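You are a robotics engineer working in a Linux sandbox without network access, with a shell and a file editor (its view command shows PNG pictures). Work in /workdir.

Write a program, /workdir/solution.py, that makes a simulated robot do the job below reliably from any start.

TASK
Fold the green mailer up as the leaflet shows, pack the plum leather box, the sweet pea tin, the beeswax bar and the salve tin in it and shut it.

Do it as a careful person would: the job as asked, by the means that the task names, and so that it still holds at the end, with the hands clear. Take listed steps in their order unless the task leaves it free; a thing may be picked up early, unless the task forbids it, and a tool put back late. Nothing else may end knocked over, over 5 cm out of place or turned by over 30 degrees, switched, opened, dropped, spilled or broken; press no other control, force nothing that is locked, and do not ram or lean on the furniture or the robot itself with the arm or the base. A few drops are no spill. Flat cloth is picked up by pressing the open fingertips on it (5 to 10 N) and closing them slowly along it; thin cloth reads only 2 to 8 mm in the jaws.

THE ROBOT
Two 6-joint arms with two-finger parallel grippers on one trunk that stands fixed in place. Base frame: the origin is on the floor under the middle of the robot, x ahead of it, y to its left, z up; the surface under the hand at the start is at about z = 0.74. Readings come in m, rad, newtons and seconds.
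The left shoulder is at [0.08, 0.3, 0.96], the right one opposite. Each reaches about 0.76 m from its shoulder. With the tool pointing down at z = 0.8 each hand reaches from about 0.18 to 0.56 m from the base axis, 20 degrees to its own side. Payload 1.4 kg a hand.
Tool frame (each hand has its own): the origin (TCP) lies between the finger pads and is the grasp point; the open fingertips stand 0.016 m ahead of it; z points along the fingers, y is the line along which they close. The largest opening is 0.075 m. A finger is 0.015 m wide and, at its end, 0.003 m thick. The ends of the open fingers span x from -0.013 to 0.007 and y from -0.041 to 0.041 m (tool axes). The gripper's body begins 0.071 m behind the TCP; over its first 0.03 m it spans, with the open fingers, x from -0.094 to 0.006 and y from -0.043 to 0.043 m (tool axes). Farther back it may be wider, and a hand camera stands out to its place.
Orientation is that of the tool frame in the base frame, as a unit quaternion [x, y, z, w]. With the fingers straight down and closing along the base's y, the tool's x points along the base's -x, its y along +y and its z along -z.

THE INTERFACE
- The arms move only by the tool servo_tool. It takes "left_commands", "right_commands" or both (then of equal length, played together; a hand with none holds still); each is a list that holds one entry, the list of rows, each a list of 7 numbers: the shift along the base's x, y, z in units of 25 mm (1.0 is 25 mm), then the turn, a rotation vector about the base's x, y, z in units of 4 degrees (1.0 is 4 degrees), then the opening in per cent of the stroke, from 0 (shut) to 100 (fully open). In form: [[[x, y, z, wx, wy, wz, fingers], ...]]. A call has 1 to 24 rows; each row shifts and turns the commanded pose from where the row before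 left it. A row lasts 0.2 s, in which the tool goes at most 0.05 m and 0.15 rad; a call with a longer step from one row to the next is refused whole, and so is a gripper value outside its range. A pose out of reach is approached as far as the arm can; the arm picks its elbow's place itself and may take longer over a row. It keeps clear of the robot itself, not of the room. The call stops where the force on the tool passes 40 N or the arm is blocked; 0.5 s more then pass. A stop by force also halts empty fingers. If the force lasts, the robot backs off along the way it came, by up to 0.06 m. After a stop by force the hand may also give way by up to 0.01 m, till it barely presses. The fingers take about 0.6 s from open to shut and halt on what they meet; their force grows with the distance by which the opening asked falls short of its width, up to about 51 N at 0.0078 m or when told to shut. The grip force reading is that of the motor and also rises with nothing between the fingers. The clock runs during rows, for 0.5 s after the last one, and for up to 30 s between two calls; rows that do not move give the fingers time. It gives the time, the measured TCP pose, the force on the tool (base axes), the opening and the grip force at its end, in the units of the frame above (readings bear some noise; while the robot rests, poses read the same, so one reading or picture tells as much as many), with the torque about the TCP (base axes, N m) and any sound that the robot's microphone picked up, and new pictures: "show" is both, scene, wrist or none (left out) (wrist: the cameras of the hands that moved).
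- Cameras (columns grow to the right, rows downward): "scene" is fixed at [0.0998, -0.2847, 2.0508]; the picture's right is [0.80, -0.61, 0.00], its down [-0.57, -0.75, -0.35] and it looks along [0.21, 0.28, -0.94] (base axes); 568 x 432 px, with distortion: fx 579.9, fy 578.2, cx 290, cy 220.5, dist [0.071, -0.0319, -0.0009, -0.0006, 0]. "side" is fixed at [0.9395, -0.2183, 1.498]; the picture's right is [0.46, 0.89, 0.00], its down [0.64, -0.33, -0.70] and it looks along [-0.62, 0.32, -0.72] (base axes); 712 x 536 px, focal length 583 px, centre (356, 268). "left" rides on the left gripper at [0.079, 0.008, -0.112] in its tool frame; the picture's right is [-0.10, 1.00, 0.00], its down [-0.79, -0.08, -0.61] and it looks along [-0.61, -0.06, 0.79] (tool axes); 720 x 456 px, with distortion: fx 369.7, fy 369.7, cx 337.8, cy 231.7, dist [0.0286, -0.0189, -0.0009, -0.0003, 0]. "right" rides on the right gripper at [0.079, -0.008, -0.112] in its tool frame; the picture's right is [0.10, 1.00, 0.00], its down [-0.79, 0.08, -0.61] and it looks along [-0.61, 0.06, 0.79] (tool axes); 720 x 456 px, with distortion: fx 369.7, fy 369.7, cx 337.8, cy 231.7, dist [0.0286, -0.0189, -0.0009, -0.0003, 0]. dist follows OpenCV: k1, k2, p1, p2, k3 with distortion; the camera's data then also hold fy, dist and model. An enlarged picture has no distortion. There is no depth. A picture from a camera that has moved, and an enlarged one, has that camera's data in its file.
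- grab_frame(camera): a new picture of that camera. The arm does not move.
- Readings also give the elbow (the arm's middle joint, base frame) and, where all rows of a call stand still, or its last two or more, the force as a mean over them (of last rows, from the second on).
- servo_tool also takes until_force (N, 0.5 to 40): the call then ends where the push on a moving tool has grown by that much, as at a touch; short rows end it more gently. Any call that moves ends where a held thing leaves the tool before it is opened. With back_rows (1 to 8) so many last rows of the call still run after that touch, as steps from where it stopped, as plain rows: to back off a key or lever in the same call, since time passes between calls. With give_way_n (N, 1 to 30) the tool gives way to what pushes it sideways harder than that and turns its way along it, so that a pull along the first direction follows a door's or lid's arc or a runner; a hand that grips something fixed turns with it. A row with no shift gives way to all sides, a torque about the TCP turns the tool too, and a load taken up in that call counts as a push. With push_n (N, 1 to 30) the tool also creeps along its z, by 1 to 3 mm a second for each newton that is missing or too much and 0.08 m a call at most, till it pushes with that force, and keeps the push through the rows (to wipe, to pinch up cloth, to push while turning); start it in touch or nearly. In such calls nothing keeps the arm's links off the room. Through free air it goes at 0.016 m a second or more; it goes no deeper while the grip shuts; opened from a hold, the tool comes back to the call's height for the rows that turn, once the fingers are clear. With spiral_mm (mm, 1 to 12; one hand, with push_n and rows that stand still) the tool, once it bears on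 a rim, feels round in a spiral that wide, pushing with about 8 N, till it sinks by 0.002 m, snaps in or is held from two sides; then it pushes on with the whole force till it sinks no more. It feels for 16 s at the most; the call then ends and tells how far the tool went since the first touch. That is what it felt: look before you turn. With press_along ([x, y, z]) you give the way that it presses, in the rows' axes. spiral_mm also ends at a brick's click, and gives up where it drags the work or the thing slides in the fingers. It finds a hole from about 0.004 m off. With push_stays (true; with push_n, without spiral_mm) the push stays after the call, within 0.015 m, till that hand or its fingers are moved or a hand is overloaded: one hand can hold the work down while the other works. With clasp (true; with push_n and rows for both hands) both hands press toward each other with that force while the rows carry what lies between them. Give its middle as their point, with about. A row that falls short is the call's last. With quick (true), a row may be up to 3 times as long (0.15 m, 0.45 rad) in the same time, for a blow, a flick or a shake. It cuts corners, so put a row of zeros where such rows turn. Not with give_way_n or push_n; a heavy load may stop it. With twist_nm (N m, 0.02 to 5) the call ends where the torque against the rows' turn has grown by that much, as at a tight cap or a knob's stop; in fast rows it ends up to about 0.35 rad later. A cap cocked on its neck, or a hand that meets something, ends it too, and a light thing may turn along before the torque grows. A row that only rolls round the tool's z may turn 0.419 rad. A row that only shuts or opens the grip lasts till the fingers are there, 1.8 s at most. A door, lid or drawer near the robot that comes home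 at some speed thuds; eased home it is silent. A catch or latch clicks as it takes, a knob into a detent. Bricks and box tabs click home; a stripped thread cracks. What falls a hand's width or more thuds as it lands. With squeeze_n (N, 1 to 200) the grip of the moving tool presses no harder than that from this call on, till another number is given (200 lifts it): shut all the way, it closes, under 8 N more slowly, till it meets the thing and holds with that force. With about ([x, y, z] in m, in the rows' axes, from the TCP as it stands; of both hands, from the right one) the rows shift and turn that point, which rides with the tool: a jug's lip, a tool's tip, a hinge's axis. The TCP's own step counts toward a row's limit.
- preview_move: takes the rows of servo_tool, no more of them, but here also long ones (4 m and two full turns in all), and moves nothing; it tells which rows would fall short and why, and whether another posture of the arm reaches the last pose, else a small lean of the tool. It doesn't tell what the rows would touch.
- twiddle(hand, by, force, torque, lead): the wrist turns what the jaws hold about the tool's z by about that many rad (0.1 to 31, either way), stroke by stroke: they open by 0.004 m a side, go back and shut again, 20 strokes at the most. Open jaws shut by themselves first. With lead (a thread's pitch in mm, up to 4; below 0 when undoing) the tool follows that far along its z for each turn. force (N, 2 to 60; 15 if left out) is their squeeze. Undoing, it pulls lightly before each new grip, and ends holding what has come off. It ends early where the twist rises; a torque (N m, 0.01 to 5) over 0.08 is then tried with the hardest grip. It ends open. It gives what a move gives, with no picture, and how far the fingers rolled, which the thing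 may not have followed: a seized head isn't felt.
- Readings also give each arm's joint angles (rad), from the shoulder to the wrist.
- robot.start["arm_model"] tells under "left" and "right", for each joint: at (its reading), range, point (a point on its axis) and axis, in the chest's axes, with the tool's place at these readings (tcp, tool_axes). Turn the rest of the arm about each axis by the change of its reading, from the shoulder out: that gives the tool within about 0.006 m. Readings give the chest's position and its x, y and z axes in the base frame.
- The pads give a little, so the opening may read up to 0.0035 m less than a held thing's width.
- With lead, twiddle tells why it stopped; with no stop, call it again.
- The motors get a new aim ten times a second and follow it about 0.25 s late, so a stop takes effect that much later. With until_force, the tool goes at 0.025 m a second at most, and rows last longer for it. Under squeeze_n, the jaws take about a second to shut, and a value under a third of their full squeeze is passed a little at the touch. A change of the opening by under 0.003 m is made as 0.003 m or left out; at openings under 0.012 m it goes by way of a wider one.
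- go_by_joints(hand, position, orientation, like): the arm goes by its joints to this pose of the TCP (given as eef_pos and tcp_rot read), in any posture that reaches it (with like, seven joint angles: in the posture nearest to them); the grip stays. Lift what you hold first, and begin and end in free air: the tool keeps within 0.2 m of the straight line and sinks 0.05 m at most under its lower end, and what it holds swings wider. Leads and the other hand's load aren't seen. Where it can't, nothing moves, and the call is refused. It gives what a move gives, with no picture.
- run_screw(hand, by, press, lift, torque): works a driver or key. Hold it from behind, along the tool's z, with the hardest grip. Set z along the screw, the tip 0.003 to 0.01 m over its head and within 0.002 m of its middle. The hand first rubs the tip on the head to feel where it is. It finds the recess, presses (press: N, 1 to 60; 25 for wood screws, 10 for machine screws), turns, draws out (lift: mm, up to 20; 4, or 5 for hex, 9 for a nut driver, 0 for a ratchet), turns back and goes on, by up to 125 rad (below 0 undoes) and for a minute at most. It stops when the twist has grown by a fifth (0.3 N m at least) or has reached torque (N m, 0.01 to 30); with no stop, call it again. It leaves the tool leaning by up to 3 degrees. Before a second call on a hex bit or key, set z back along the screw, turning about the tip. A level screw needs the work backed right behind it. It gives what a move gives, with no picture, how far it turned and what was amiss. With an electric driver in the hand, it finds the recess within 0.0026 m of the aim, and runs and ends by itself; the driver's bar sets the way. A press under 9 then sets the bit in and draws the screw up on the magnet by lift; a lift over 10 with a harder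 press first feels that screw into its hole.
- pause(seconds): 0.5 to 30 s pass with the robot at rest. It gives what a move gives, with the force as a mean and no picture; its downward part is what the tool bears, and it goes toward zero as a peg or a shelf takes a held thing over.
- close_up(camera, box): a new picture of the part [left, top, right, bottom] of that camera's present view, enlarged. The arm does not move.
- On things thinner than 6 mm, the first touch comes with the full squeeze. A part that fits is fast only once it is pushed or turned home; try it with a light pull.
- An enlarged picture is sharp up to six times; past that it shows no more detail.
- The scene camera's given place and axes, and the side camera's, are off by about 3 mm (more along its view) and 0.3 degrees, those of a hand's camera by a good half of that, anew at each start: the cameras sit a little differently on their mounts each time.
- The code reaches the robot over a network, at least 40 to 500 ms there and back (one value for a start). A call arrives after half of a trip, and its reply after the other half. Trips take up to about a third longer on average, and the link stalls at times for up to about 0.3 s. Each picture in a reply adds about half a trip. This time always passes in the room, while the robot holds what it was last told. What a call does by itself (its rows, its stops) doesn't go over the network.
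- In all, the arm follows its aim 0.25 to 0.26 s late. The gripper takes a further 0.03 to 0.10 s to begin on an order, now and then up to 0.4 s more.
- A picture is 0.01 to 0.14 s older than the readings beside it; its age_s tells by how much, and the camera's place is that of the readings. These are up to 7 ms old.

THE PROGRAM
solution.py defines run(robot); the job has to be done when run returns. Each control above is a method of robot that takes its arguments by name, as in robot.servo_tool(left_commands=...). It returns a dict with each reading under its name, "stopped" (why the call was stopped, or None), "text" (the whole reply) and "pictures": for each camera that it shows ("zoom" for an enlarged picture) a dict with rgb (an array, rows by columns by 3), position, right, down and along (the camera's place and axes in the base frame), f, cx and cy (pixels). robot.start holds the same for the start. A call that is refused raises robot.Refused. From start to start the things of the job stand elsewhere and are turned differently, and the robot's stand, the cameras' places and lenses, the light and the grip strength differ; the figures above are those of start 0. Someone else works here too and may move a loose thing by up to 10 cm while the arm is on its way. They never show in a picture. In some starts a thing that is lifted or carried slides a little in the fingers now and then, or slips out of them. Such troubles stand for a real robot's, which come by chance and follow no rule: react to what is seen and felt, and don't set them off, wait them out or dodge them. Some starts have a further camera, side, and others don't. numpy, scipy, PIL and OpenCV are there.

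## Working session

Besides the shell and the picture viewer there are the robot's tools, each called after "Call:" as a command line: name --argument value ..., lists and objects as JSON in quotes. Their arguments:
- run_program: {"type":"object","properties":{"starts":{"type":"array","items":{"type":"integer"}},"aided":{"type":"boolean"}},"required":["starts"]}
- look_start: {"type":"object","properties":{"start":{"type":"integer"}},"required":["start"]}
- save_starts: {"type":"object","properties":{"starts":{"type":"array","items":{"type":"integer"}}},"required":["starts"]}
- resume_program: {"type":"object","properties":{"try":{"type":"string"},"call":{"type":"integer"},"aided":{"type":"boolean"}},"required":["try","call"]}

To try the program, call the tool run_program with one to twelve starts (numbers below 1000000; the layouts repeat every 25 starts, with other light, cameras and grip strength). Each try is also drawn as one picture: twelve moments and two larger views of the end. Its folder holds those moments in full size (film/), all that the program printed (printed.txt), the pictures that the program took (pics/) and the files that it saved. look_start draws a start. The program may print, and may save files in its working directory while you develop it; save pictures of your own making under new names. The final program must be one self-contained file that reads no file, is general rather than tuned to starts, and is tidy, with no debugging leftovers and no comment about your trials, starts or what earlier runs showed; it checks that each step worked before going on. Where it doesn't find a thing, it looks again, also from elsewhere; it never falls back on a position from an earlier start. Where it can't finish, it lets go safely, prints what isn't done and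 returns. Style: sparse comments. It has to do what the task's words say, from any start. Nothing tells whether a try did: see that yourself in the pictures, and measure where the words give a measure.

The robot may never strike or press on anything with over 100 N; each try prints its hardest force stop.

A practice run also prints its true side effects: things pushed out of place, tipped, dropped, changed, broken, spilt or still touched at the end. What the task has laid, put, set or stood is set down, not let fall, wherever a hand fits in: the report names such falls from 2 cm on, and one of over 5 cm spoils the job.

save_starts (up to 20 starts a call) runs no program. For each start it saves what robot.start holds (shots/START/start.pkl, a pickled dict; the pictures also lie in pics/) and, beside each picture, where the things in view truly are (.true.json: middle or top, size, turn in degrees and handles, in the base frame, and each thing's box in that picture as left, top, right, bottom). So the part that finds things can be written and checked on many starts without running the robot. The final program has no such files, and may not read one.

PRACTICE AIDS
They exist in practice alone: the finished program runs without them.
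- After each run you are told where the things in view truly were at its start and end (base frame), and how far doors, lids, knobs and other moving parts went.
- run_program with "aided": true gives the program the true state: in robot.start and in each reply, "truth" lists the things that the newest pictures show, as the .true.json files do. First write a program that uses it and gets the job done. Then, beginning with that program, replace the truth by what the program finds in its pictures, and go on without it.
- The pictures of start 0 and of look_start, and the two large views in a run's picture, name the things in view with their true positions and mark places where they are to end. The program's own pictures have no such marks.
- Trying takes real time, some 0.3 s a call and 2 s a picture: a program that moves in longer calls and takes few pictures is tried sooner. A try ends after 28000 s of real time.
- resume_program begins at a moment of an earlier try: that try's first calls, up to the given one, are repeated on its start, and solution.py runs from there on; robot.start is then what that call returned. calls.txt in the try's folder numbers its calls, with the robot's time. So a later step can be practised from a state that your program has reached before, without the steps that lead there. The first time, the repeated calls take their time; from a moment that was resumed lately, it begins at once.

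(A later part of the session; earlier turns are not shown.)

```bash
cd /workdir; sed -n 368,384p runs/043_start118/log.txt | cut -c1-230; echo ....; sed -n 470,490p runs/043_start118/log.txt | cut -c1-230; echo ...; sed -n 158,182p runs/042_start3/log.txt | cut -c1-200; sed -n 404,416p runs/043_start112/log.txt | cut -c1-230
```

```text
      force left [  9.7  -4.3 -16.4] ff [ 0.   0.  -1.1]
   MID 330 569s dM [12.0, -12.6] -2.3  Lbe:82 Lfe:82(88) Linner:53(80) Louter:26(90) Ltop:74(90) Lwing:1? Rbe:90(91) Rfe:90(83) Rinner:90 Router:90 Rtop:90 Rwing:-1? back:89? front:89?
      force left [  9.7  -4.3 -16.4] ff [ 0.   0.  -1.1]
331 572s l [10, 137, 14] e[-2, 31, 0] F[-2, 1, 5] g56 stopped in row 7 (left hand): the held thing left the tool; the commanded pose is now the  
332 574s l [9, 135, 12] e[-3, 29, -3] F[-3, 6, 16] g56  
   MID 333 574s dM [11.0, -12.5] -1.3  Lbe:80(83) Lfe:69(88) Linner:51(80) Louter:7(90) Ltop:78(90) Lwing:1? Rbe:90 Rfe:90(83) Rinner:90 Router:90 Rtop:90 Rwing:-1? back:89? front:89?
334 576s l [7, 135, 17] e[-5, 29, -4] F[0, 4, -3] g56  
335 578s l [13, 153, 24] e[1, 45, 2] F[4, 0, -7] g22  
   MID 336 578s dM [9.1, -1.5] -4.3  Lbe:80(83) Lfe:49(88) Linner:-28(80) Louter:10(90) Ltop:136(90) Lwing:1? Rbe:90(91) Rfe:90(83) Rinner:91 Router:90 Rtop:89 Rwing:-1? back:89? front:89?
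339 581s l [20, 149, 27] e[7, -1, 13] F[2, 1, -1] g17 stopped in row 10 (left hand): the held thing left the tool; the commanded pose is now the 
340 584s l [14, 158, 16] e[1, 9, 1] F[-4, 2, 25] g3  
   MID 341 584s dM [12.0, -15.6] -3.3  Lbe:80(83) Lfe:20(88) Linner:1(80) Louter:0(90) Ltop:92(90) Lwing:1? Rbe:90 Rfe:90(83) Rinner:91 Router:90 Rtop:89 Rwing:-1? back:89? front:89?
342 586s l [11, 159, 20] e[-1, 10, -2] F[-1, 1, -3] g3  
343 588s l [11, 159, 19] e[-1, 10, -2] F[-1, 2, -2] g3  
   MID 344 588s dM [12.0, -15.6] -3.3  Lbe:80(83) Lfe:24(88) Linner:1(80) Louter:3(90) Ltop:89 Lwing:1? Rbe:90 Rfe:90(83) Rinner:91 Router:90 Rtop:89 Rwing:-1? back:89? front:89?
348 592s l [14, 161, 17] e[1, 2, 2] F[-3, 1, 23] g3  
   MID 349 592s dM [12.0, -16.6] -3.3  Lbe:80(83) Lfe:20(88) Linner:22(80) Louter:0(90) Ltop:70(90) Lwing:1? Rbe:90 Rfe:90(83) Rinner:91 Router:90 Rtop:89 Rwing:-1? back:89? front:89?
....
431 719s l [5, 102, 18] e[-7, -2, -2] F[0, -2, -1] g2  
432 720s l [5, 102, 18] e[-7, -2, -2] F[-2, -2, 0] g2  
   MID 433 720s dM [7.8, -5.3] -1.1  Lbe:91(82) Lfe:90(84) Linner:72(80) Louter:2(90) Ltop:98(90) Lwing:1? Rbe:90(92) Rfe:90 Rinner:91 Router:90 Rtop:89 back:88?(91) front:86?(90)
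435 724s l [12, 95, 18] e[0, -7, 3] F[-1, 1, 6] g3 stopped in row 13 (left hand): the force on the tool passed its limit at 40 N (the reading ['stops so far: 1, the hardest at 40 N']
437 728s l [12, 99, 124] e[0, -4, 3] F[0, 0, -2] g70  ['stops so far: 1, the hardest at 40 N']
TROUBLE Stopped('a hand was held up (stopped in row 13 (left hand): the force on the tool passed its limit at 40 N (the readings are from after the stop); the commanded pose is now the measured one)') 
   LOOK [602, 438] 441 728s dM [3.4, -3.3] -0.0  Lbe:83(5) Lfe:83(85) Linner:39(54) Louter:0(15) Ltop:100(54) Lwing:1 Rbe:90(92) Rfe:90(88) Rinner:92 Router:90 Rtop:89 back:88?(90) front:86?(91)
STEP 26 fold the left back ear 2 place [ 0.393  0.028 -3.967] right side
CHECKPOINT 26 441 t=727.5 10:47:14 cpu 161
   steer left 166.6056141881629
442 746s l [72, 257, 56] e[1, 93, -2] F[6, 1, -2] g0  ['stops so far: 1, the hardest at 40 N']
443 748s l [69, 162, 57] e[-2, -1, -2] F[5, 1, -2] g0  ['stops so far: 1, the hardest at 40 N']
   LOOK [124, 83] 444 748s dM [2.9, -2.4] 0.6  Lbe:83(4) Lfe:83?(81) Linner:39(51) Louter:10(14) Ltop:72(55) Lwing:1 Rbe:90(92) Rfe:90(88) Rinner:92 Router:90 Rtop:89 back:91 front:90
445 749s l [68, 155, 36] e[-3, 0, -3] F[-1, 1, 3] g0  ['stops so far: 1, the hardest at 40 N']
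446 754s l [44, 67, 36] e[0, 7, -2] F[-5, 6, 3] g0  ['stops so far: 1, the hardest at 40 N']
   MID 447 754s dM [2.7, -15.4] 0.6  Lbe:150(4) Lfe:83(81) Linner:39(51) Louter:18(14) Ltop:72(55) Lwing:127(1) Rbe:90(92) Rfe:90(88) Rinner:91 Router:90 Rtop:89 back:91? front:90?
      force left [ 0.7 -1.5 -0.3] ff [ 1.3 -0.5  0. ]
448 757s l [17, 156, 47] e[-2, 1, 1] F[4, -2, -2] g0  ['stops so far: 1, the hardest at 40 N']
   LOOK [665, 561] 452 757s dM [3.4, -2.5] -0.4  Lbe:84 Lfe:72 Linner:23(48) Louter:1 Ltop:48(26) Lwing:127?(51) Rbe:90(92) Rfe:90 Rinner:91 Router:90 Rtop:89 back:91?(89) front:90?
STEP 27 lift the left side 3 place [ 0.393  0.018 -3.579] right side
CHECKPOINT 27 452 t=757.2 10:50:02 cpu 169
...
STEP 10 brace the walls 1 place [0.379 0.052 0.66 ] right front
CHECKPOINT 10 142 t=260.2 07:48:37 cpu 63
   bridge left 2 (50, -0.01, 10)
143 271s l [-11, 72, 100] e[-36, -2, -9] F[-4, 0, -1] g65 stopped in row 15 (left hand): the arm was blocked; the commanded pose is now the measured ['stops so far: 1']
TROUBLE Stopped('a hand was held up (stopped in row 15 (left hand): the arm was blocked; the commanded pose is now the measured one)') 
   LOOK [713, 368] 147 271s dM [16.9, -0.4] -3.1 tilt3 Lbe:84(14) Lfe:90 Lwing:2?(6) Rbe:-6 Rfe:1 Router:2(-0) Rwing:1?(-7) back:69 front:79(83) lid:1?(5) tuck:-1?
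STEP 11 fold the left back ear 2 place [ 0.403  0.042 -5.924] right front
CHECKPOINT 11 147 t=270.6 07:50:16 cpu 71
148 285s l [99, 160, 47] e[11, 2, 6] F[1, 0, 2] g0  ['stops so far: 1']
   LOOK [117, 32] 149 285s dM [-2.9, 7.5] 0.9 tilt2 Lbe:84(13) Lfe:90(86) Lwing:1(6) Rbe:-6? Rfe:2 Rtop:1 Rwing:1?(-7) back:69?(67) front:80(82) lid:1?(5) tuck:-1?
   LOOK [751, 549] 153 285s dM [-4.5, 0.8] 0.2 tilt2 Lbe:84 Lfe:90(92) Louter:0(4) Ltop:0(-6) Lwing:1 Rbe:-6? Rfe:2 Rtop:1 Rwing:1? back:69?(64) front:80(78) lid:1? tuck:-1?
154 303s l [87, 152, 33] e[12, 1, 6] F[8, 1, -4] g0  ['stops so far: 1']
155 305s l [75, 66, 41] e[17, 2, 7] F[3, 1, -2] g0  ['stops so far: 1']
   MID 156 305s dM [-5.5, 0.7] 0.2 tilt2 Lbe:162(83) Lfe:90(92) Louter:0(4) Ltop:0(-6) Lwing:1 Rbe:-6? Rfe:2 Rtop:1 Rwing:1? back:54(64) front:80(78) tuck:-1?
      force left [ 0.5 -1.7 -2.4] ff [ 1.3 -0.6 -0.5]
157 308s l [48, 140, 62] e[11, 1, 6] F[-1, -1, -2] g0  ['stops so far: 1']
   LOOK [694, 446] 161 308s dM [-5.7, -0.2] 0.1 tilt2 Lbe:90 Lfe:90(92) Louter:0(4) Ltop:0(-6) Lwing:1 Rbe:-6? Rfe:1 Rtop:1 Rwing:1? back:54?(51) front:80(78) tuck:-1?
STEP 12 raise the back wall 2 place [ 0.405  0.049 -5.063] right front
CHECKPOINT 12 161 t=308.5 07:55:13 cpu 90
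162 320s l [188, 110, 150] e[-3, -3, -4] F[5, 0, 0] g0  ["left hand out of reach, approached as far as the arm can: row 12 (row 12: the arm can't take that pose from this posture; short by 0.01 m and 
TROUBLE Stopped('a hand was held up (out of reach)') 
   LOOK [654, 398] 167 320s dM [-7.1, -0.2] 0.1 tilt2 Lbe:90 Lfe:90(92) Louter:0?(4) Ltop:0?(-6) Lwing:1 Rbe:-6? Rfe:1 Rinner:1 Rtop:1 Rwing:1? back:54(50) front:81(79) lid:-0(3) tuck:-1
STEP 13 raise the back wall 3 place [ 0.404  0.049 -5.06 ] right front
CHECKPOINT 13 167 t=320.5 07:56:31 cpu 96
   steer left 120.24288721648811
383 661s l [-23, 250, 29] e[-1, 3, -2] F[-4, 0, 1] g54  
384 662s l [-20, 248, 30] e[2, 1, 0] F[4, 0, -2] g54  
385 664s l [-11, 248, 5] e[-2, 1, -2] F[-3, 0, 1] g54  
386 667s l [-10, 248, 4] e[-1, 0, -2] F[-3, 0, 1] g30  
387 669s l [-12, 248, 53] e[-4, 1, -3] F[0, 0, -3] g30  
388 674s l [-14, 113, 129] e[-1, 50, 23] F[-1, 0, 0] g0 stopped in row 10 (left hand): the held thing left the tool; the commanded pose is now the ['heard: thud']
TROUBLE Stopped('a hand was held up (stopped in row 10 (left hand): the held thing left the tool; the commanded pose is now the measured one)') 
   LOOK [622, 532] 393 674s dM [-3.3, -1.0] 0.4  Lbe:90(87) Lfe:90(87) Linner:89 Louter:90 Ltop:90 Lwing:1 Rbe:90?(84) Rfe:90 Rinner:98(90) Router:90 Rtop:81(90) Rwing:1 back:89 front:89
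STEP 26 find the beeswax bar 1 place [ 0.408 -0.005 -0.427] None None
CHECKPOINT 26 393 t=674.5 10:28:23 cpu 126
   seek beeswax bar [(0.72, [4, 0, 0, -1])]
STEP 27 pack item 4 of 4 3 place [ 0.408 -0.005 -0.427] None None
CHECKPOINT 27 403 t=674.5 10:28:57 cpu 134
```

```bash
cd /workdir; cat src/c_space.py
```

```text
def finger_balls():
    """Rows of x, y (outward from the pad), z and radius in mm."""
    balls = []
    for z, r, n in ((14.5, 1.5, 3), (8, 2, 3), (0, 2.4, 4), (-10, 3, 5), (-22, 5, 5), (-36, 8, 5), (-52, 11, 5), (-64, 12, 5)):
        slant = max(-94, -6 - (16 - z) * 88 / 73)
        for t in np.linspace(0, 1, n):
            thick = max(min(r, 3), r * (1 - 0.4 * t))
            balls.append((6 - r + t * (slant + 1.5 * thick - 6 + r), thick, z, thick))
    return balls


def tool_balls(hand, finger, rail, links):
    """Centres of the hand's balls, the radii of these and of the links' balls, and the jaw that carries each."""
    eye = np.array([90, 8 * SIDE[hand], -122])
    balls = [(x, jaw * y, z, r, jaw) for x, y, z, r in finger for jaw in (1, -1)]
    balls += [(*ball, 0) for ball in rail]
    balls += [(-44, 0, -115, 32, 0), (-44, 0, -140, 33, 0), (-44, 0, -170, 42, 0), (*eye, 20, 0)]
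    balls += [(*(eye * (t, t, 1)), 10, 0) for t in (0, 0.22, 0.44, 0.66)]
    balls = np.array(balls, float)
    return balls[:, :3] / 1000, np.r_[balls[:, 3], links] / 1000, balls[:, 4]


FINE = {hand: tool_balls(hand, finger_balls(),
                         [(x, y, -86, 15) for x in (-79, -56, -32, -9) for y in (-28, 0, 28)]
                         + [(x, y, -78, 7) for x in (-87, -1) for y in (-36, 36)],
                         (41, 42, 41, 35, 35, 35, 52, 52, 46, 38, 38, 38)) for hand in HANDS}
COARSE = {hand: tool_balls(hand, [(-3, 2, 4, 13), (-17, 5, -22, 24), (-14, 10, -55, 25), (-48, 9, -50, 24), (-81, 11, -64, 19)],
                           [(x, y, -85, 28) for x in (-74, -14) for y in (-23, 23)],
                           (40, 45, 50, 42, 35, 35, 54, 85, 46, 38, 38, 38)) for hand in HANDS}


def body(hand, q, gap, model):
    """Centres and radii of balls that cover the hand and the arm, for several sets of joint angles."""
    centres, radii, jaws = model[hand]
    centres = centres + np.outer(jaws * gap / 2, EY)
    T, points, axes = joint_frames(hand, np.reshape(q, (-1, 6)))
    _, shoulder, elbow, top, wrist, _ = points.transpose(1, 0, 2)
    knee = elbow + (top - elbow) * 0.29 + np.cross(top - elbow, axes[:, 1]) * 0.175
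    links = [wrist + 0.063 * SIDE[hand] * axes[:, 4], (wrist + top) / 2] + [top + t * (knee - top) for t in (0, 0.24, 0.48, 0.72, 1)]
    links += [(knee + elbow) / 2] + [elbow + t * (shoulder - elbow) for t in (0, 0.25, 0.5, 0.75)]
    tool = centres @ T[:, :3, :3].transpose(0, 2, 1) + T[:, None, :3, 3]
    return np.concatenate([tool, np.stack(links, 1)], 1), radii


def box_distance(X, T, half):
    beyond = np.abs(apply(inv(T), X)) - half
    return np.linalg.norm(np.maximum(beyond, 0), axis=-1) + np.minimum(beyond.max(-1), 0)


STAND = [(pose(p=(0.025, 0, 0.82)), mm(135, 440, 30)), (pose(p=(0.025, 0, 0.85)), mm(138, 160, 18)),
         (pose(p=(-0.1, 0, 1.2)), mm(40, 40, 400))]
MARGINS = np.r_[np.clip(0.14 * np.linalg.norm(FINE['left'][0] - TIP, axis=1) - 0.003, -0.002, 0.014), np.full(12, 0.016)]
ARM_MARGIN, STAND_MARGIN = 0.026, 0.016
TIGHT = 100


def stand_room(X, radii):
    return np.min([(box_distance(X[:, :-3], *box) - radii[:-3]).min(1) for box in STAND], 0)


def apart(left, right):
    (X, a), (Y, b) = left, right
    return (np.linalg.norm(X[:, :, None] - Y[:, None], axis=-1) - a[:, None] - b).min((1, 2))


def overlap(X, radii, others):
    flat, (centres, sizes) = X.reshape(-1, 3).astype(np.float32), (np.float32(part) for part in others)
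    room = np.sqrt(np.abs((flat ** 2).sum(1) + (centres ** 2).sum(1)[:, None] - 2 * centres @ flat.T)) - sizes[:, None]
    return (radii - room.min(0).reshape(X.shape[:2])).max(1)


class Space:
    """What a hand keeps clear of: the table, panels, boxes, the robot's stand and the other arm.

    The arms keep apart both where they are and where their motors' aims lead, as the robot's own check asks."""

    def __init__(self, belief, panels, boxes, cargo, arm=None, lead=None):
        self.belief, self.panels, self.boxes, self.cargo, self.arm, self.lead = belief, panels, boxes, cargo, arm, lead

    def beside(self, hand, T, gap, push=(0, 0, 0)):
        q = self.belief.links(hand, T)
        lead = q - self.belief[hand + ' joints'] + give(hand, q, push)
        arm, lead = ((X[0], radii) for X, radii in (body(hand, angles, gap, COARSE) for angles in (q, lead)))
        return Space(self.belief, self.panels, self.boxes, self.cargo, arm, lead)

    def room(self, X, reach):
        room = X[:, 2] - TABLE_Z
        for T, half in self.boxes:
            near = np.flatnonzero(X[:, 2] < T[2, 3] + np.abs(T[2, :3]) @ half + reach)
            room[near] = np.minimum(room[near], box_distance(X[near], T, half))
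        for name, T in self.panels.items():
            off = np.abs(X @ T[:3, 2] - T[:3, 3] @ T[:3, 2] - CARD / 2) - CARD / 2
            near = np.flatnonzero(off < reach)
            flat = (X[near] - T[:3, 3]) @ T[:3, :2]
            beyond = PANELS[name].beyond(flat)
            room[near] = np.minimum(room[near], np.hypot(np.maximum(beyond, 0), np.maximum(off[near], 0)))
        return room

    def pierced(self, hand, T, gap):
        """For sequences of tool poses: at which of them a finger has passed through a panel."""
        centres, _, jaws = FINE[hand]
        X = (centres + np.outer(jaws * gap / 2, EY)) @ np.swapaxes(T[..., :3, :3], -1, -2) + T[..., None, :3, 3]
        hits = np.zeros(X.shape[:-1], bool)[..., 1:, :]
        for name, frame in self.panels.items():
            local = apply(inv(frame), X) - CARD / 2 * EZ
            before, after = local[..., :-1, :, :], local[..., 1:, :, :]
            over = before[..., 2] * after[..., 2] < 0
            before, after = before[over], after[over]
            flat = (before + (after - before) * before[:, 2:] / (before - after)[:, 2:])[:, :2]
            hits[over] |= PANELS[name].beyond(flat) < 0.002
        return np.cumsum(hits.any(-1), -1) > 0

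    def cost(self, hand, T, gap, extra=0.0, push=(0, 0, 0)):
        """Roughly the square, in mm, of how much room is missing at each tool pose; over TIGHT is too little."""
        q = self.belief.links(hand, T)
        lead = q - self.belief[hand + ' joints']
        cost = (np.maximum(0.115 - joint_room(lead), 0) * 110) ** 2
        live = np.flatnonzero(cost < 400)
        cost[cost >= 400] = 1e4
        if not len(live):
            return cost
        lead = lead[live] + give(hand, q[live], push)
        cost[live] += (np.maximum(0.04 - joint_room(lead), 0) * 100) ** 2
        lack = np.zeros(len(live))
        for angles, other in ((q[live], self.arm), (lead, self.lead)):
            X, radii = body(hand, angles, gap, COARSE)
            lack = np.maximum(lack, STAND_MARGIN - stand_room(X, radii))
            if other:
                lack = np.maximum(lack, overlap(X, radii, other) + ARM_MARGIN + extra)
        cost[live] += (800 * lack) ** 2
        live = live[cost[live] < 400]
        X, radii = body(hand, q[live], gap, FINE)
        reach = np.tile(radii + MARGINS + extra, len(live))
        lack = 1000 * np.maximum(reach - self.room(apply(self.belief.trunk, X.reshape(-1, 3)), reach), 0).reshape(X.shape[:2])
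        cost[live] += 0.7 * lack.max(1, initial=0) ** 2 + 0.15 * (lack ** 2).sum(1)
        if hand in self.cargo and len(live):
            X = self.cargo[hand] @ T[live, :3, :3].transpose(0, 2, 1) + T[live, None, :3, 3]
            room = self.room(X.reshape(-1, 3), 0.014 + extra).reshape(X.shape[:2]).min(1)
            cost[live] += (1000 * np.maximum(0.014 + extra - room, 0)) ** 2
        return cost


def orientations():
    k = np.arange(190) + 0.5
    tilt, bearing = np.arccos(1 - 1.1 * k / len(k)), k * np.pi * (3 - 5 ** 0.5)
    leans = Rot.from_rotvec(np.c_[np.cos(bearing), np.sin(bearing), 0 * k] * tilt[:, None]).as_matrix()
    return np.array([lean @ rot(EZ, roll) @ DOWN for lean in leans for roll in rad(np.arange(0, 360, 15))])


ORIENTATIONS = orientations()
JITTER = Rot.from_rotvec(np.r_[[[0, 0, 0]], np.random.default_rng(0).normal(0, rad(4), (120, 3))]).as_matrix()


class Station:
    """A moment of a stroke: place(R) gives the tool poses for orientations R, and what each costs."""

    def __init__(self, space, gap=0.0, push=(0, 0, 0), place=None):
        self.place, self.space, self.gap, self.push = place, space, gap, push


def steer(hand, stations):
    """Tool poses through the stations that keep the most room and turn little, and the worst cost among them."""
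    options, links = [ORIENTATIONS] * len(stations), stations[0].space.belief.links
    for _ in range(3):
        layers, total = [], None
        for station, R in zip(stations, options):
            T, wish = station.place(R)
            T, wish = T[wish < 200], wish[wish < 200]
            cost = station.space.cost(hand, T, station.gap, push=station.push)
            keep = np.flatnonzero(cost < 400)
            if not len(keep):
                return None, np.inf
            T, cost, own = T[keep], cost[keep], (cost + wish)[keep]
            came = None
            if layers:
                now, last = (np.float32(deg(links(hand, poses))) for poses in (T, layers[-1][0]))
                turn = (now ** 2).sum(1)[:, None] + (last ** 2).sum(1) - 2 * now @ last.T
                through = total.astype(np.float32) + 0.02 * turn + 2 * np.maximum(turn - 26 ** 2, 0)
                came = through.argmin(1)
                own = own + through[np.arange(len(came)), came]
            layers.append((T, cost, came))
            total = own
        k, path, worst = total.argmin(), [], 0
        for T, cost, came in layers[::-1]:
            path.insert(0, T[k])
            worst = max(worst, cost[k])
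            k = None if came is None else came[k]
        options = [JITTER @ T[:3, :3] for T in path]
    if np.abs(np.diff(links(hand, np.array(path)), axis=0)).max() > rad(32):
        worst = max(worst, 2 * TIGHT)
    return path, worst


def choose(hand, strokes, stations, wish):
    """The best of several whole strokes (stroke, station, 4, 4), and its worst cost."""
    worst, total = np.zeros(len(strokes)), np.array(wish, float)
    for k, station in enumerate(stations):
        live = np.flatnonzero(worst < 400)
        cost = station.space.cost(hand, strokes[live, k], station.gap, push=station.push)
        worst[live] = np.maximum(worst[live], cost)
        total[live] += cost / len(stations)
    best = np.argmin(total + worst)
    return best, worst[best]


def joint_line(hand, A, B, belief, step=0.02):
    a, b = np.clip(belief.joints(hand, np.array([A, B])), Q_MIN, Q_MAX)
    shift, turn = distance(A, B)
    n = int(np.ceil(max(shift, 0.22 * turn, 0.2 * np.abs(a - b).max(), step) / step))
    return belief.tool(hand, a + np.arange(1, n + 1)[:, None] / n * (b - a))


def route(hand, A, B, gaps, space, extra, tries):
    """A way between two tool poses that is clear for both openings of the jaws, as a list of poses, or None."""
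    random = np.random.default_rng(1)
    cramped = {gap: 10 + 1.3 * space.cost(hand, np.array([A, B]), gap, extra) for gap in gaps}

    def clear(T):
        fade = np.clip(1.3 - np.linalg.norm(T[:, None, :3, 3] - [A[:3, 3], B[:3, 3]], axis=2) / 0.03, 0, 1)
        return all(np.all(space.cost(hand, T, gap, extra) < np.maximum((fade * ends).max(1), 20)) for gap, ends in cramped.items())

    def leg(C, D):
        line = np.concatenate([[C], joint_line(hand, C, D, space.belief, 0.008)])
        return clear(line[::5]) and not any(space.pierced(hand, line, gap).any() for gap in gaps) and clear(line)

    def exits(T):
        ways = (EZ, -T[:3, 2], unit(EZ / 2 - T[:3, 2]), unit(EZ + SIDE[hand] * EY), SIDE[hand] * EY, unit(EZ - EX))
        places = [shifted(T, length * way) for length in (0.04, 0.08, 0.13) for way in ways]
        return [T] + [C for C in places if clear(C[None]) and leg(T, C)]

    if leg(A, B):
        return list(joint_line(hand, A, B, space.belief))
    starts, ends = exits(A), exits(B)
    ways = [(C, D) for C in starts for D in ends]
    ways.sort(key=lambda way: sum(distance(*pair)[0] for pair in zip((A, *way), (*way, B))))
    ways = ways[1:40]
    for k in range(tries):
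        C, D = starts[random.integers(len(starts))], ends[random.integers(len(ends))]
        via = between(C, D, random.uniform(0.2, 0.8))
        spread = 0.03 + 0.0008 * k
        via = pose(rot(random.normal(0, 4 * spread, 3), 1) @ via[:3, :3],
                   via[:3, 3] + spread * (random.normal(0, 1, 3) + EZ + SIDE[hand] * EY / 2))
        if clear(via[None]):
            ways.append((C, via, D))
    for way in ways:
        if all(leg(C, D) for C, D in zip(way, way[1:])):
            return [T for C, D in zip((A, *way), (*way, B)) if C is not D for T in joint_line(hand, C, D, space.belief)]
    return None
```

```bash
cd /workdir; for s in 112 114; do echo == $s; awk '/STEP [0-9]+ shut the lid/{p=1} p' runs/043_start$s/log.txt | sed -E 's/ ?[LR](be|fe|inner|outer|top):[-0-9?()]+//g' | grep -v CHECKPOINT | cut -c1-190 | head -120; done
```

```text
== 112
STEP 33 shut the lid 1 place [ 0.408 -0.007  0.219] left side
484 838s l [-3, 105, 40] e[-3, 0, -3] F[-2, 0, 4] g9  
485 839s l [-3, 105, 39] e[-3, 0, -3] F[0, 1, 3] g33  
486 841s l [0, 105, 92] e[0, 0, 0] F[-1, -1, -3] g33  
   backstop left 0 (60, 50, 4)
   backstop right 0 (60, 50, 4)
487 848s l [83, 150, 131] e[-13, 89, 102] F[-7, -2, 1] g6 r [-65, -216, 143] e[35, 72, -32] F[5, 0, 0] g40  
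488 850s l [91, 59, 24] e[-5, -1, -5] F[-1, 0, 3] g6 r [-99, -295, 171] e[0, -2, -3] F[5, 1, 0] g40  
   LOOK [72, 65] 489 850s dM [-3.1, -1.5] 0.0  Lwing:91 Rwing:91 back:89 front:89 lid:-1(0) tuck:50?
490 852s l [78, 50, 7] e[-4, 0, -6] F[8, 1, -3] g6  
491 854s l [79, 50, 10] e[-3, 0, -2] F[0, 0, -3] g6  
492 855s l [83, 50, 13] e[1, 0, 0] F[0, 0, -2] g6  
493 857s l [74, 49, 8] e[0, -1, 3] F[-3, 1, 17] g5  
   shut right 15 1 (0, 30, 10, -1) [70, 70, 64, 55, 54, 56, 49, 44, 41, 46, 70, 70, 70]
   shut right 25 0 (-35, 30, 10, -1) [70, 70, 64, 54, 53, 56, 49, 44, 41, 46, 70, 70, 70]
   shut right 35 0 (-35, 20, 10, -1) [73, 73, 65, 53, 53, 56, 49, 44, 41, 46, 70, 70, 70]
494 863s r [68, 40, 268] e[-1, 0, -8] F[2, 1, 3] g70  
   LOOK [50, 37] 495 863s dM [-3.4, 0.3] -0.0  Lwing:91 Rwing:91? back:89 front:89 lid:-1(0) tuck:49
496 865s r [78, 38, 246] e[0, -2, -6] F[-2, 0, 1] g70  
497 870s r [-29, 36, 136] e[0, -4, 1] F[4, 5, 4] g57  
   MID 498 870s dM [-2.4, 0.3] -0.0  Lwing:91 Rwing:91? back:91(88) front:90 lid:48(0) tuck:78(50)
      force right [ 2.7  0.9 -3.1] ff [ 2.5  0.  -1.6]
499 873s r [-28, 36, 131] e[0, -5, 3] F[0, 3, 4] g49  
      lead [ 0.2  4.5 -2.5]
   MID 500 873s dM [-2.4, 0.3] -0.0  Lwing:91 Rwing:91? back:91(88) front:90 lid:49(0) tuck:96(50)
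      force right [ 4.6  0.9 -3. ] ff [ 4.2  0.  -1.6]
501 874s r [-24, 36, 125] e[2, -9, 3] F[0, 4, 3] g45  
      lead [-1.3  8.4 -3.1]
   MID 502 874s dM [-2.4, 0.3] -0.0  Lwing:91 Rwing:91? back:90(88) front:90 lid:52(0) tuck:115(50)
      force right [ 5.5  1.6 -3.7] ff [ 5.   0.  -1.6]
503 877s r [-12, 41, 125] e[12, -7, 6] F[1, 4, 2] g40  
      lead [-11.    7.5  -5.7]
   MID 504 877s dM [-3.4, 1.3] -0.0  Lwing:91 Rwing:91? back:90(88) front:90 lid:42(0) tuck:130(50)
      force right [ 3.8  1.5 -3. ] ff [ 5.3  0.  -1.6]
505 880s r [-20, 44, 106] e[22, -4, 18] F[3, 4, 3] g46  
      lead [-20.    3.9 -16.4]
   MID 506 880s dM [-3.4, 1.3] -0.0  Lwing:91 Rwing:91? back:90(88) front:90 lid:50(0) tuck:130(50)
      force right [ 1.7  1.3 -4.6] ff [ 4.8  0.  -1.6]
507 882s r [-50, 42, 72] e[5, 1, 3] F[-4, -5, 3] g70  
   MID 508 882s dM [-4.4, 1.3] -0.0  Lwing:91 Rwing:91? back:91(88) front:90 lid:84(0) tuck:69(50)
      force right [-0.3  0.5 -5.1] ff [ 0.   0.  -2.5]
509 884s r [-50, 42, 72] e[5, 1, 3] F[-4, -4, 4] g70  
510 886s r [-49, 43, 71] e[6, 2, 2] F[-1, 0, 12] g70  
   MID 511 886s dM [-4.4, 1.3] -0.0  Lwing:91 Rwing:91? back:91(88) front:91(89) lid:86(0) tuck:58(50)
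512 890s r [-55, 38, 160] e[1, -3, 1] F[-2, -1, -3] g70  
   MID 513 890s dM [-5.4, 1.3] -0.0  Lwing:91 Rwing:91? back:91(88) front:91(89) lid:53(0) tuck:59(50)
   LOOK [321, 266] 517 890s dM [-3.8, -1.4] -0.7  Lwing:91 Rwing:91? back:91 front:91 lid:53 tuck:59
518 897s l [97, 49, 26] e[-4, 2, -4] F[-8, -1, 4] g6  
519 902s l [-97, 308, 173] e[-5, 2, -1] F[4, 0, 0] g40 r [-104, -296, 170] e[-5, -2, -4] F[4, 2, 0] g40  
   LOOK [475, 437] 523 902s dM [-3.5, -1.4] -0.2  Lwing:91 Rwing:91 back:91 front:91 lid:52 tuck:59
STEP 34 shut the lid 2 place [ 0.403 -0.006  1.187] None None
   backstop left 0 (60, 40, 1)
   backstop right 0 (60, 40, 1)
524 911s r [92, -52, 26] e[-3, -2, -4] F[-3, 0, 2] g7  
   LOOK [32, 20] 525 911s dM [-2.7, -1.6] -0.1  Lwing:91? Rwing:91 back:91(93) front:91 lid:52 tuck:59?
526 913s r [78, -43, 10] e[-3, -3, -3] F[6, 0, -3] g7  
527 914s r [78, -41, 13] e[-4, -1, 0] F[7, -1, -2] g7  
528 915s r [79, -41, 11] e[-3, -1, -1] F[6, -1, -2] g7  
529 918s r [74, -40, 7] e[0, 0, 2] F[-4, -3, 17] g6  
   shut left 15 0 (-35, 0, 10, 1) [56, 56, 56, 49, 44, 41, 46, 70, 70, 70]
   shut left 25 0 (-35, 0, 10, 1) [56, 56, 56, 49, 44, 41, 46, 70, 70, 70]
   shut left 35 0 (-35, 0, 10, 1) [56, 56, 56, 49, 44, 41, 46, 70, 70, 70]
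530 922s l [-61, -40, 165] e[-3, 0, -2] F[-5, 6, -2] g56  
   LOOK [50, 47] 531 922s dM [-3.0, -2.1] -0.0  Lwing:91? Rwing:91 back:91 front:91 lid:52 tuck:59(61)
532 924s l [-48, -39, 142] e[0, 2, -2] F[-1, -1, 2] g56  
533 926s l [-30, -37, 133] e[5, 4, -2] F[-6, 4, 0] g56  
   MID 534 926s dM [-2.0, -2.2] -0.0  Lwing:91? Rwing:91 back:90(92) front:91 lid:52 tuck:77(61)
      force left [ 1.6 -0.3  0.1] ff [ 2.5  0.  -1.6]
535 929s l [-29, -37, 126] e[5, 4, -3] F[2, -5, 2] g48  
      lead [-4.4 -3.7  2.4]
   MID 536 929s dM [-2.0, -2.2] -0.0  Lwing:91? Rwing:91 back:89(92) front:91 lid:55(51) tuck:101(61)
      force left [ 2.6 -0.2 -0.5] ff [ 4.2 -0.  -1.6]
537 931s l [-29, -37, 126] e[7, 7, -1] F[1, -4, 2] g45  
      lead [-6.5 -6.8  1. ]
   MID 538 931s dM [-2.0, -2.2] -0.0  Lwing:91? Rwing:91 back:89(92) front:91 lid:56(51) tuck:108(61)
      force left [ 3.  -0.5 -1. ] ff [ 5.   0.  -1.6]
539 932s l [-30, -37, 122] e[6, 11, -1] F[1, -4, 3] g42  
      lead [ -5.9 -10.3   0.6]
   MID 540 932s dM [-2.0, -2.2] -0.0  Lwing:91? Rwing:91 back:89(92) front:91 lid:57(51) tuck:112(61)
      force left [ 3.4 -0.9 -1.1] ff [ 5.3  0.  -1.6]
541 935s l [-37, -40, 94] e[7, 10, 0] F[-1, 1, 4] g45  
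      lead [ -6.7 -10.1  -0.2]
   MID 542 935s dM [-2.0, -2.2] 1.0  Lwing:91? Rwing:91 back:89(92) front:91 lid:69(51) tuck:112(61)
      force left [ 2.8 -0.9 -0.9] ff [ 4.8  0.  -1.6]
543 938s l [-60, -40, 66] e[1, 1, -3] F[-4, 6, 1] g70  
   MID 544 938s dM [-5.0, -2.1] -0.0  Lwing:91? Rwing:91 back:91 front:89(91) lid:90(51) tuck:90(61)
      force left [-0.5 -0.  -1.7] ff [ 0.   0.  -2.5]
545 939s l [-61, -40, 66] e[0, 1, -3] F[-4, 4, 2] g70  
546 942s l [-59, -42, 67] e[2, -1, -2] F[-1, -2, 12] g70  
   MID 547 942s dM [-5.0, -2.1] -0.0  Lwing:91? Rwing:91 back:91 front:89(91) lid:91(51) tuck:89(61)
548 943s l [-62, -40, 64] e[0, 1, -95] F[-3, 4, 1] g70  ['left hand out of reach, approached as far as the arm can: row 3 (row 3: the arm would meet the other arm; short by 0.028 m and 0.052
TROUBLE Stopped('a hand was held up (out of reach)') 
550 945s r [100, -43, 25] e[1, -2, -4] F[-7, 0, 2] g7  
551 947s l [-81, -30, 66] e[-5, 8, -12] F[4, -5, -1] g70  
   LOOK [427, 338] 555 947s dM [-3.7, -0.9] 0.1  Lwing:91? Rwing:91 back:91 front:89 lid:91(113) tuck:89(62)
RESULT None
   MID 556 947s dM [-3.7, -0.9] 0.1  Lwing:91? Rwing:91 back:91 front:89 lid:91(113) tuck:89(62)
END 10:52:01 cpu 177
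== 114
STEP 33 shut the lid 1 place [ 0.405 -0.001  0.254] left side
442 790s l [-1, 106, 39] e[-1, 1, -3] F[2, -3, 0] g9  
443 791s l [-1, 106, 39] e[-1, 1, -3] F[1, -2, -2] g33  
444 793s l [0, 106, 90] e[0, 0, -2] F[0, 0, -3] g33  
   backstop left 1 (60, 50, 1)
   backstop right 1 (60, 50, 1)
445 799s l [84, 147, 129] e[-13, 87, 100] F[-6, -2, 0] g6 r [-69, -224, 144] e[28, 69, -30] F[5, 0, 1] g40  
446 802s l [94, 60, 27] e[-2, 0, -3] F[-1, 0, 2] g6 r [-99, -297, 174] e[-2, 1, 0] F[4, 0, 0] g40  
   LOOK [63, 38] 447 802s dM [0.6, -2.5] -0.4  Lwing:90 Rwing:89 back:89 front:90 lid:-1 tuck:50?
448 804s l [79, 51, 9] e[-3, 1, -4] F[6, 0, -3] g6  
449 805s l [81, 50, 11] e[-1, 0, -2] F[-1, 0, -3] g6  
450 807s l [73, 50, 6] e[-1, 0, 2] F[1, 2, 17] g5  
   shut right 15 12 (-20, 30, 10, -1) [70, 70, 64, 55, 54, 56, 49, 44, 41, 46, 70, 70, 70]
   shut right 25 0 (-50, 30, 10, -1) [70, 70, 64, 54, 53, 56, 49, 44, 41, 46, 70, 70, 70]
   shut right 35 0 (-50, 20, 10, -1) [73, 73, 65, 53, 53, 56, 49, 44, 41, 46, 70, 70, 70]
451 813s r [66, 57, 275] e[-3, 2, 0] F[-5, -6, -3] g70  
   LOOK [46, 41] 452 813s dM [-0.3, -1.9] -0.5  Lwing:90 Rwing:89? back:89 front:90 lid:-1 tuck:50
453 815s r [78, 54, 247] e[-1, -1, -4] F[0, 1, 3] g70  
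454 820s r [-30, 54, 139] e[-1, -2, 5] F[1, 3, 2] g57  
   MID 455 820s dM [-0.3, -1.9] -0.5  Lwing:90 Rwing:89? back:91(89) front:90 lid:47(0) tuck:76(49)
      force right [ 2.7  0.9 -3.9] ff [ 2.5 -0.  -1.6]
456 822s r [-28, 53, 135] e[1, -2, 7] F[0, 4, 3] g50  
      lead [-0.6  2.2 -6.3]
   MID 457 822s dM [0.7, -0.9] -0.5  Lwing:90 Rwing:89? back:91(89) front:90 lid:48(0) tuck:95(49)
      force right [ 4.8  1.  -4.6] ff [ 4.2  0.  -1.6]
458 824s r [-26, 54, 126] e[1, -4, 7] F[1, 4, 4] g45  
      lead [-0.7  3.9 -7.2]
   MID 459 824s dM [0.7, -0.9] -0.5  Lwing:90 Rwing:89? back:90(89) front:90 lid:52(0) tuck:114(49)
      force right [ 6.1  1.3 -5. ] ff [ 5.   0.  -1.6]
460 826s r [-13, 57, 126] e[11, -3, 11] F[1, 3, 3] g40  
      lead [-10.4   2.7 -10.9]
   MID 461 826s dM [0.7, -0.9] -0.5  Lwing:90 Rwing:89? back:90 front:90 lid:43(0) tuck:129(49)
      force right [ 5.   1.4 -4. ] ff [ 5.3  0.  -1.6]
462 829s r [-19, 61, 106] e[23, 2, 23] F[1, 4, 2] g45  
      lead [-20.   -1.9 -20. ]
   MID 463 829s dM [0.7, -0.9] -0.5  Lwing:90 Rwing:89? back:91(89) front:90 lid:51(0) tuck:132(49)
      force right [ 2.4  1.2 -4.4] ff [ 4.8  0.  -1.6]
464 832s r [-51, 57, 74] e[4, 1, 5] F[-4, -5, 2] g70  
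   MID 465 832s dM [-2.3, -0.9] -0.5  Lwing:90 Rwing:89? back:91(89) front:90 lid:83(0) tuck:70(49)
      force right [ 0.2  0.6 -5.1] ff [ 0.   0.  -2.5]
466 834s r [-51, 57, 75] e[4, 1, 6] F[-4, -5, 3] g70  
467 836s r [-50, 58, 72] e[5, 2, 3] F[-3, -2, 10] g70  
   MID 468 836s dM [-2.3, -0.9] -0.5  Lwing:90 Rwing:89? back:91(89) front:91(89) lid:86(0) tuck:59(49)
469 837s r [-52, 56, 72] e[4, 0, -87] F[-3, -3, 0] g70  ['right hand out of reach, approached as far as the arm can: row 3 (row 3: the arm would meet the other arm; short by 0.019 m and 0.03
TROUBLE Stopped('a hand was held up (out of reach)') 
471 840s l [99, 53, 28] e[0, 1, -2] F[-8, 0, 2] g6  
   LOOK [324, 161] 475 840s dM [-1.2, -2.4] -0.0  Lwing:90 Rwing:89?(94) back:91(94) front:91(100) lid:85(1) tuck:60(49)
STEP 34 shut the lid 2 place [ 0.402 -0.002  1.004] None None
   backstop left 0 (45, 30, 4)
   backstop right 0 (45, 30, 4)
476 857s l [19, 233, 117] e[105, -64, -59] F[6, 0, -1] g40 r [-15, -154, 248] e[-115, -115, 217] F[-2, 0, -2] g6  
477 861s l [-88, 303, 172] e[-1, 0, -2] F[-4, 1, -2] g40 r [88, -41, 25] e[-8, -2, -5] F[-1, -1, 2] g6  
   LOOK [30, 0] 478 861s dM [-13.1, -1.2] 4.0  Lwing:90 Rwing:89(94) back:91(94) front:91(100) lid:54(1) tuck:60(49)
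   LOOK [445, 110] 482 861s dM [-13.7, -2.0] 3.2  Lwing:90?(93) Rwing:89(94) back:91(128) front:91(60) lid:54(3) tuck:60?(88)
483 868s r [71, -32, 7] e[-10, -2, -6] F[7, 1, -2] g6  
484 869s r [70, -31, 4] e[-11, -1, -9] F[-5, -1, 1] g6  
485 870s r [74, -31, 6] e[-8, -1, -6] F[-4, -1, 2] g6  
486 873s r [70, -29, 5] e[-4, 1, 0] F[5, -2, 19] g5  
   shut left 15 0 (-35, 20, 10, 1) [53, 53, 56, 49, 44, 41, 46, 70, 70, 70]
   shut left 25 0 (-35, 20, 10, 1) [52, 52, 56, 49, 44, 41, 46, 70, 70, 70]
   shut left 35 0 (-35, 20, 10, 1) [52, 52, 56, 49, 44, 41, 46, 70, 70, 70]
487 878s l [-74, -40, 165] e[-1, 0, -3] F[-4, 4, -1] g53  
   LOOK [72, 20] 488 878s dM [-13.7, -1.8] 3.2  Lwing:90?(93) Rwing:89(94) back:91(130) front:91(60) lid:54(3) tuck:60(89)
   LOOK [395, 176] 492 878s dM [-9.9, -2.5] -0.3  Lwing:90?(93) Rwing:89(86) back:91(116) front:91(76) lid:54(20) tuck:60(80)
493 891s l [-65, -38, 140] e[-2, 2, -5] F[-1, 1, 2] g53  
494 892s l [-64, -40, 131] e[8, 0, 9] F[-1, -1, 1] g53  ['left hand out of reach, approached as far as the arm can: row 2 (row 2: the arm would meet the other arm; short by 0.007 m and 0.017
TROUBLE Stopped('a hand was held up (out of reach)') 
496 895s r [94, -43, 22] e[-6, -5, -8] F[-7, -1, 1] g6  
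497 897s l [-54, -34, 149] e[0, 0, 0] F[-1, 0, -2] g56  
   LOOK [535, 237] 501 897s dM [-9.5, -3.0] -0.1  Lwing:90?(93) Rwing:89(85) back:91(114) front:91(76) lid:54(22) tuck:60(79)
STEP 35 shut the lid 3 place [0.398 0.001 5.113] None None
   backstop left 0 (45, 30, 1)
   backstop right 0 (45, 30, 1)
502 931s l [-62, 306, 174] e[-1, 0, 0] F[5, -2, 1] g40 r [-125, -295, 170] e[-10, -4, -4] F[4, 2, 1] g40  
503 937s l [95, 40, 26] e[-1, 0, -4] F[-7, 2, 2] g7  
   LOOK [75, 9] 504 937s dM [-9.7, -2.7] -0.1  Lwing:90(93) Rwing:89(85) back:91(114) front:91(76) lid:54(22) tuck:60?(79)
   LOOK [479, 215] 508 937s dM [-9.6, -3.1] -0.1  Lwing:90(93) Rwing:89?(85) back:91(114) front:91(76) lid:54(22) tuck:60?(79)
509 946s l [79, 32, 8] e[-3, 2, -5] F[2, 1, 1] g7  
510 947s l [81, 29, 13] e[-1, -1, 0] F[1, 0, -3] g7  
511 949s l [72, 30, 5] e[-2, 0, 0] F[-3, 2, 17] g6  
   shut right 15 0 (-50, 30, 10, -1) [54, 54, 56, 49, 44, 41, 46, 70, 70, 70]
   shut right 25 0 (-50, 30, 10, -1) [54, 54, 56, 49, 44, 41, 46, 70, 70, 70]
   shut right 35 0 (-50, 30, 10, -1) [54, 54, 56, 49, 44, 41, 46, 70, 70, 70]
512 954s r [-78, 54, 165] e[-9, -1, -5] F[-5, -6, -2] g54  
   LOOK [65, 33] 513 954s dM [-9.7, -3.1] -0.1  Lwing:90(93) Rwing:89?(85) back:91(114) front:91(76) lid:54(25) tuck:60(78)
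   LOOK [297, 136] 517 954s dM [-9.5, -2.8] -0.2  Lwing:90(93) Rwing:89?(85) back:91(114) front:91(76) lid:54(23) tuck:60(79)
518 960s r [-67, 52, 140] e[-8, -4, -6] F[-1, 1, 2] g54  
519 962s r [-56, 53, 124] e[3, -2, -6] F[1, 1, 2] g57  
   MID 520 962s dM [-9.5, -2.8] -0.2  Lwing:90(93) Rwing:89?(85) back:91(114) front:91(76) lid:56(23) tuck:66(79)
      force right [ 1.7 -0.   0.7] ff [ 2.5  0.  -1.6]
521 964s r [-48, 54, 123] e[11, -1, 0] F[3, 4, 0] g49  
      lead [-9.6  1.1  0. ]
   MID 522 964s dM [-4.4, -2.2] -2.2  Lwing:90(93) Rwing:89?(85) back:91(114) front:91(76) lid:59(23) tuck:77(79)
      force right [ 2.5  0.4 -0.6] ff [ 4.2 -0.  -1.6]
523 966s r [-51, 54, 123] e[14, -3, 3] F[2, 5, 1] g43  
      lead [-13.8   2.6  -2.6]
   MID 524 966s dM [-3.4, -2.3] -2.2  Lwing:90(93) Rwing:89?(85) back:90(114) front:91(76) lid:59(23) tuck:80(79)
      force right [ 2.4  0.6 -0.6] ff [ 5.   0.  -1.6]
525 968s r [-53, 54, 120] e[14, -4, 5] F[2, 4, 1] g43  
      lead [-14.4   4.   -5.1]
   MID 526 968s dM [-3.4, -2.3] -2.2  Lwing:90(93) Rwing:89?(85) back:90(114) front:91(76) lid:62(23) tuck:80(79)
      force right [ 2.7  0.7 -1.1] ff [ 5.3 -0.  -1.6]
527 971s r [-65, 56, 88] e[12, -4, 6] F[0, -2, 3] g46  
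      lead [-12.1   3.8  -5.9]
   MID 528 971s dM [-3.4, -2.3] -2.2  Lwing:90(93) Rwing:89?(85) back:91(114) front:91(76) lid:72(23) tuck:76(79)
      force right [ 2.3  0.6 -1. ] ff [ 4.8  0.  -1.6]
529 974s r [-90, 50, 72] e[-4, -5, 9] F[-4, -6, 8] g70  
   MID 530 974s dM [-4.4, -2.2] -1.2  Lwing:90(93) Rwing:89?(85) back:91(114) front:91(76) lid:86(23) tuck:57(79)
      force right [ 1.6  1.9 -8.8] ff [ 0.   0.  -2.5]
531 975s r [-90, 50, 72] e[-4, -5, 9] F[-5, -5, 8] g70  
532 977s r [-90, 52, 72] e[-4, -3, 9] F[-3, -2, 17] g70  
   MID 533 977s dM [-4.4, -2.2] -1.2  Lwing:90(93) Rwing:89?(85) back:91(114) front:91(76) lid:87(23) tuck:46(79)
534 979s r [-90, 50, 72] e[-4, -6, -81] F[-2, -1, 2] g70  ['right hand out of reach, approached as far as the arm can: row 3 (row 3: the arm would meet the other arm; short by 0.003 m and 0.
TROUBLE Stopped('a hand was held up (out of reach)') 
536 981s l [99, 31, 29] e[0, 1, -1] F[-8, 1, 2] g7  
537 982s r [-79, 48, 84] e[-4, 0, -2] F[-4, -4, 0] g70  
   LOOK [368, 269] 541 982s dM [-0.7, -2.6] 0.3  Lwing:90(94) Rwing:89?(81) back:91 front:91(55) lid:81 tuck:60
STEP 36 press the lid home 1 place [0.395 0.001 3.727] None None
Traceback (most recent call last):
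  File "solution.py", line 2656, in run
```

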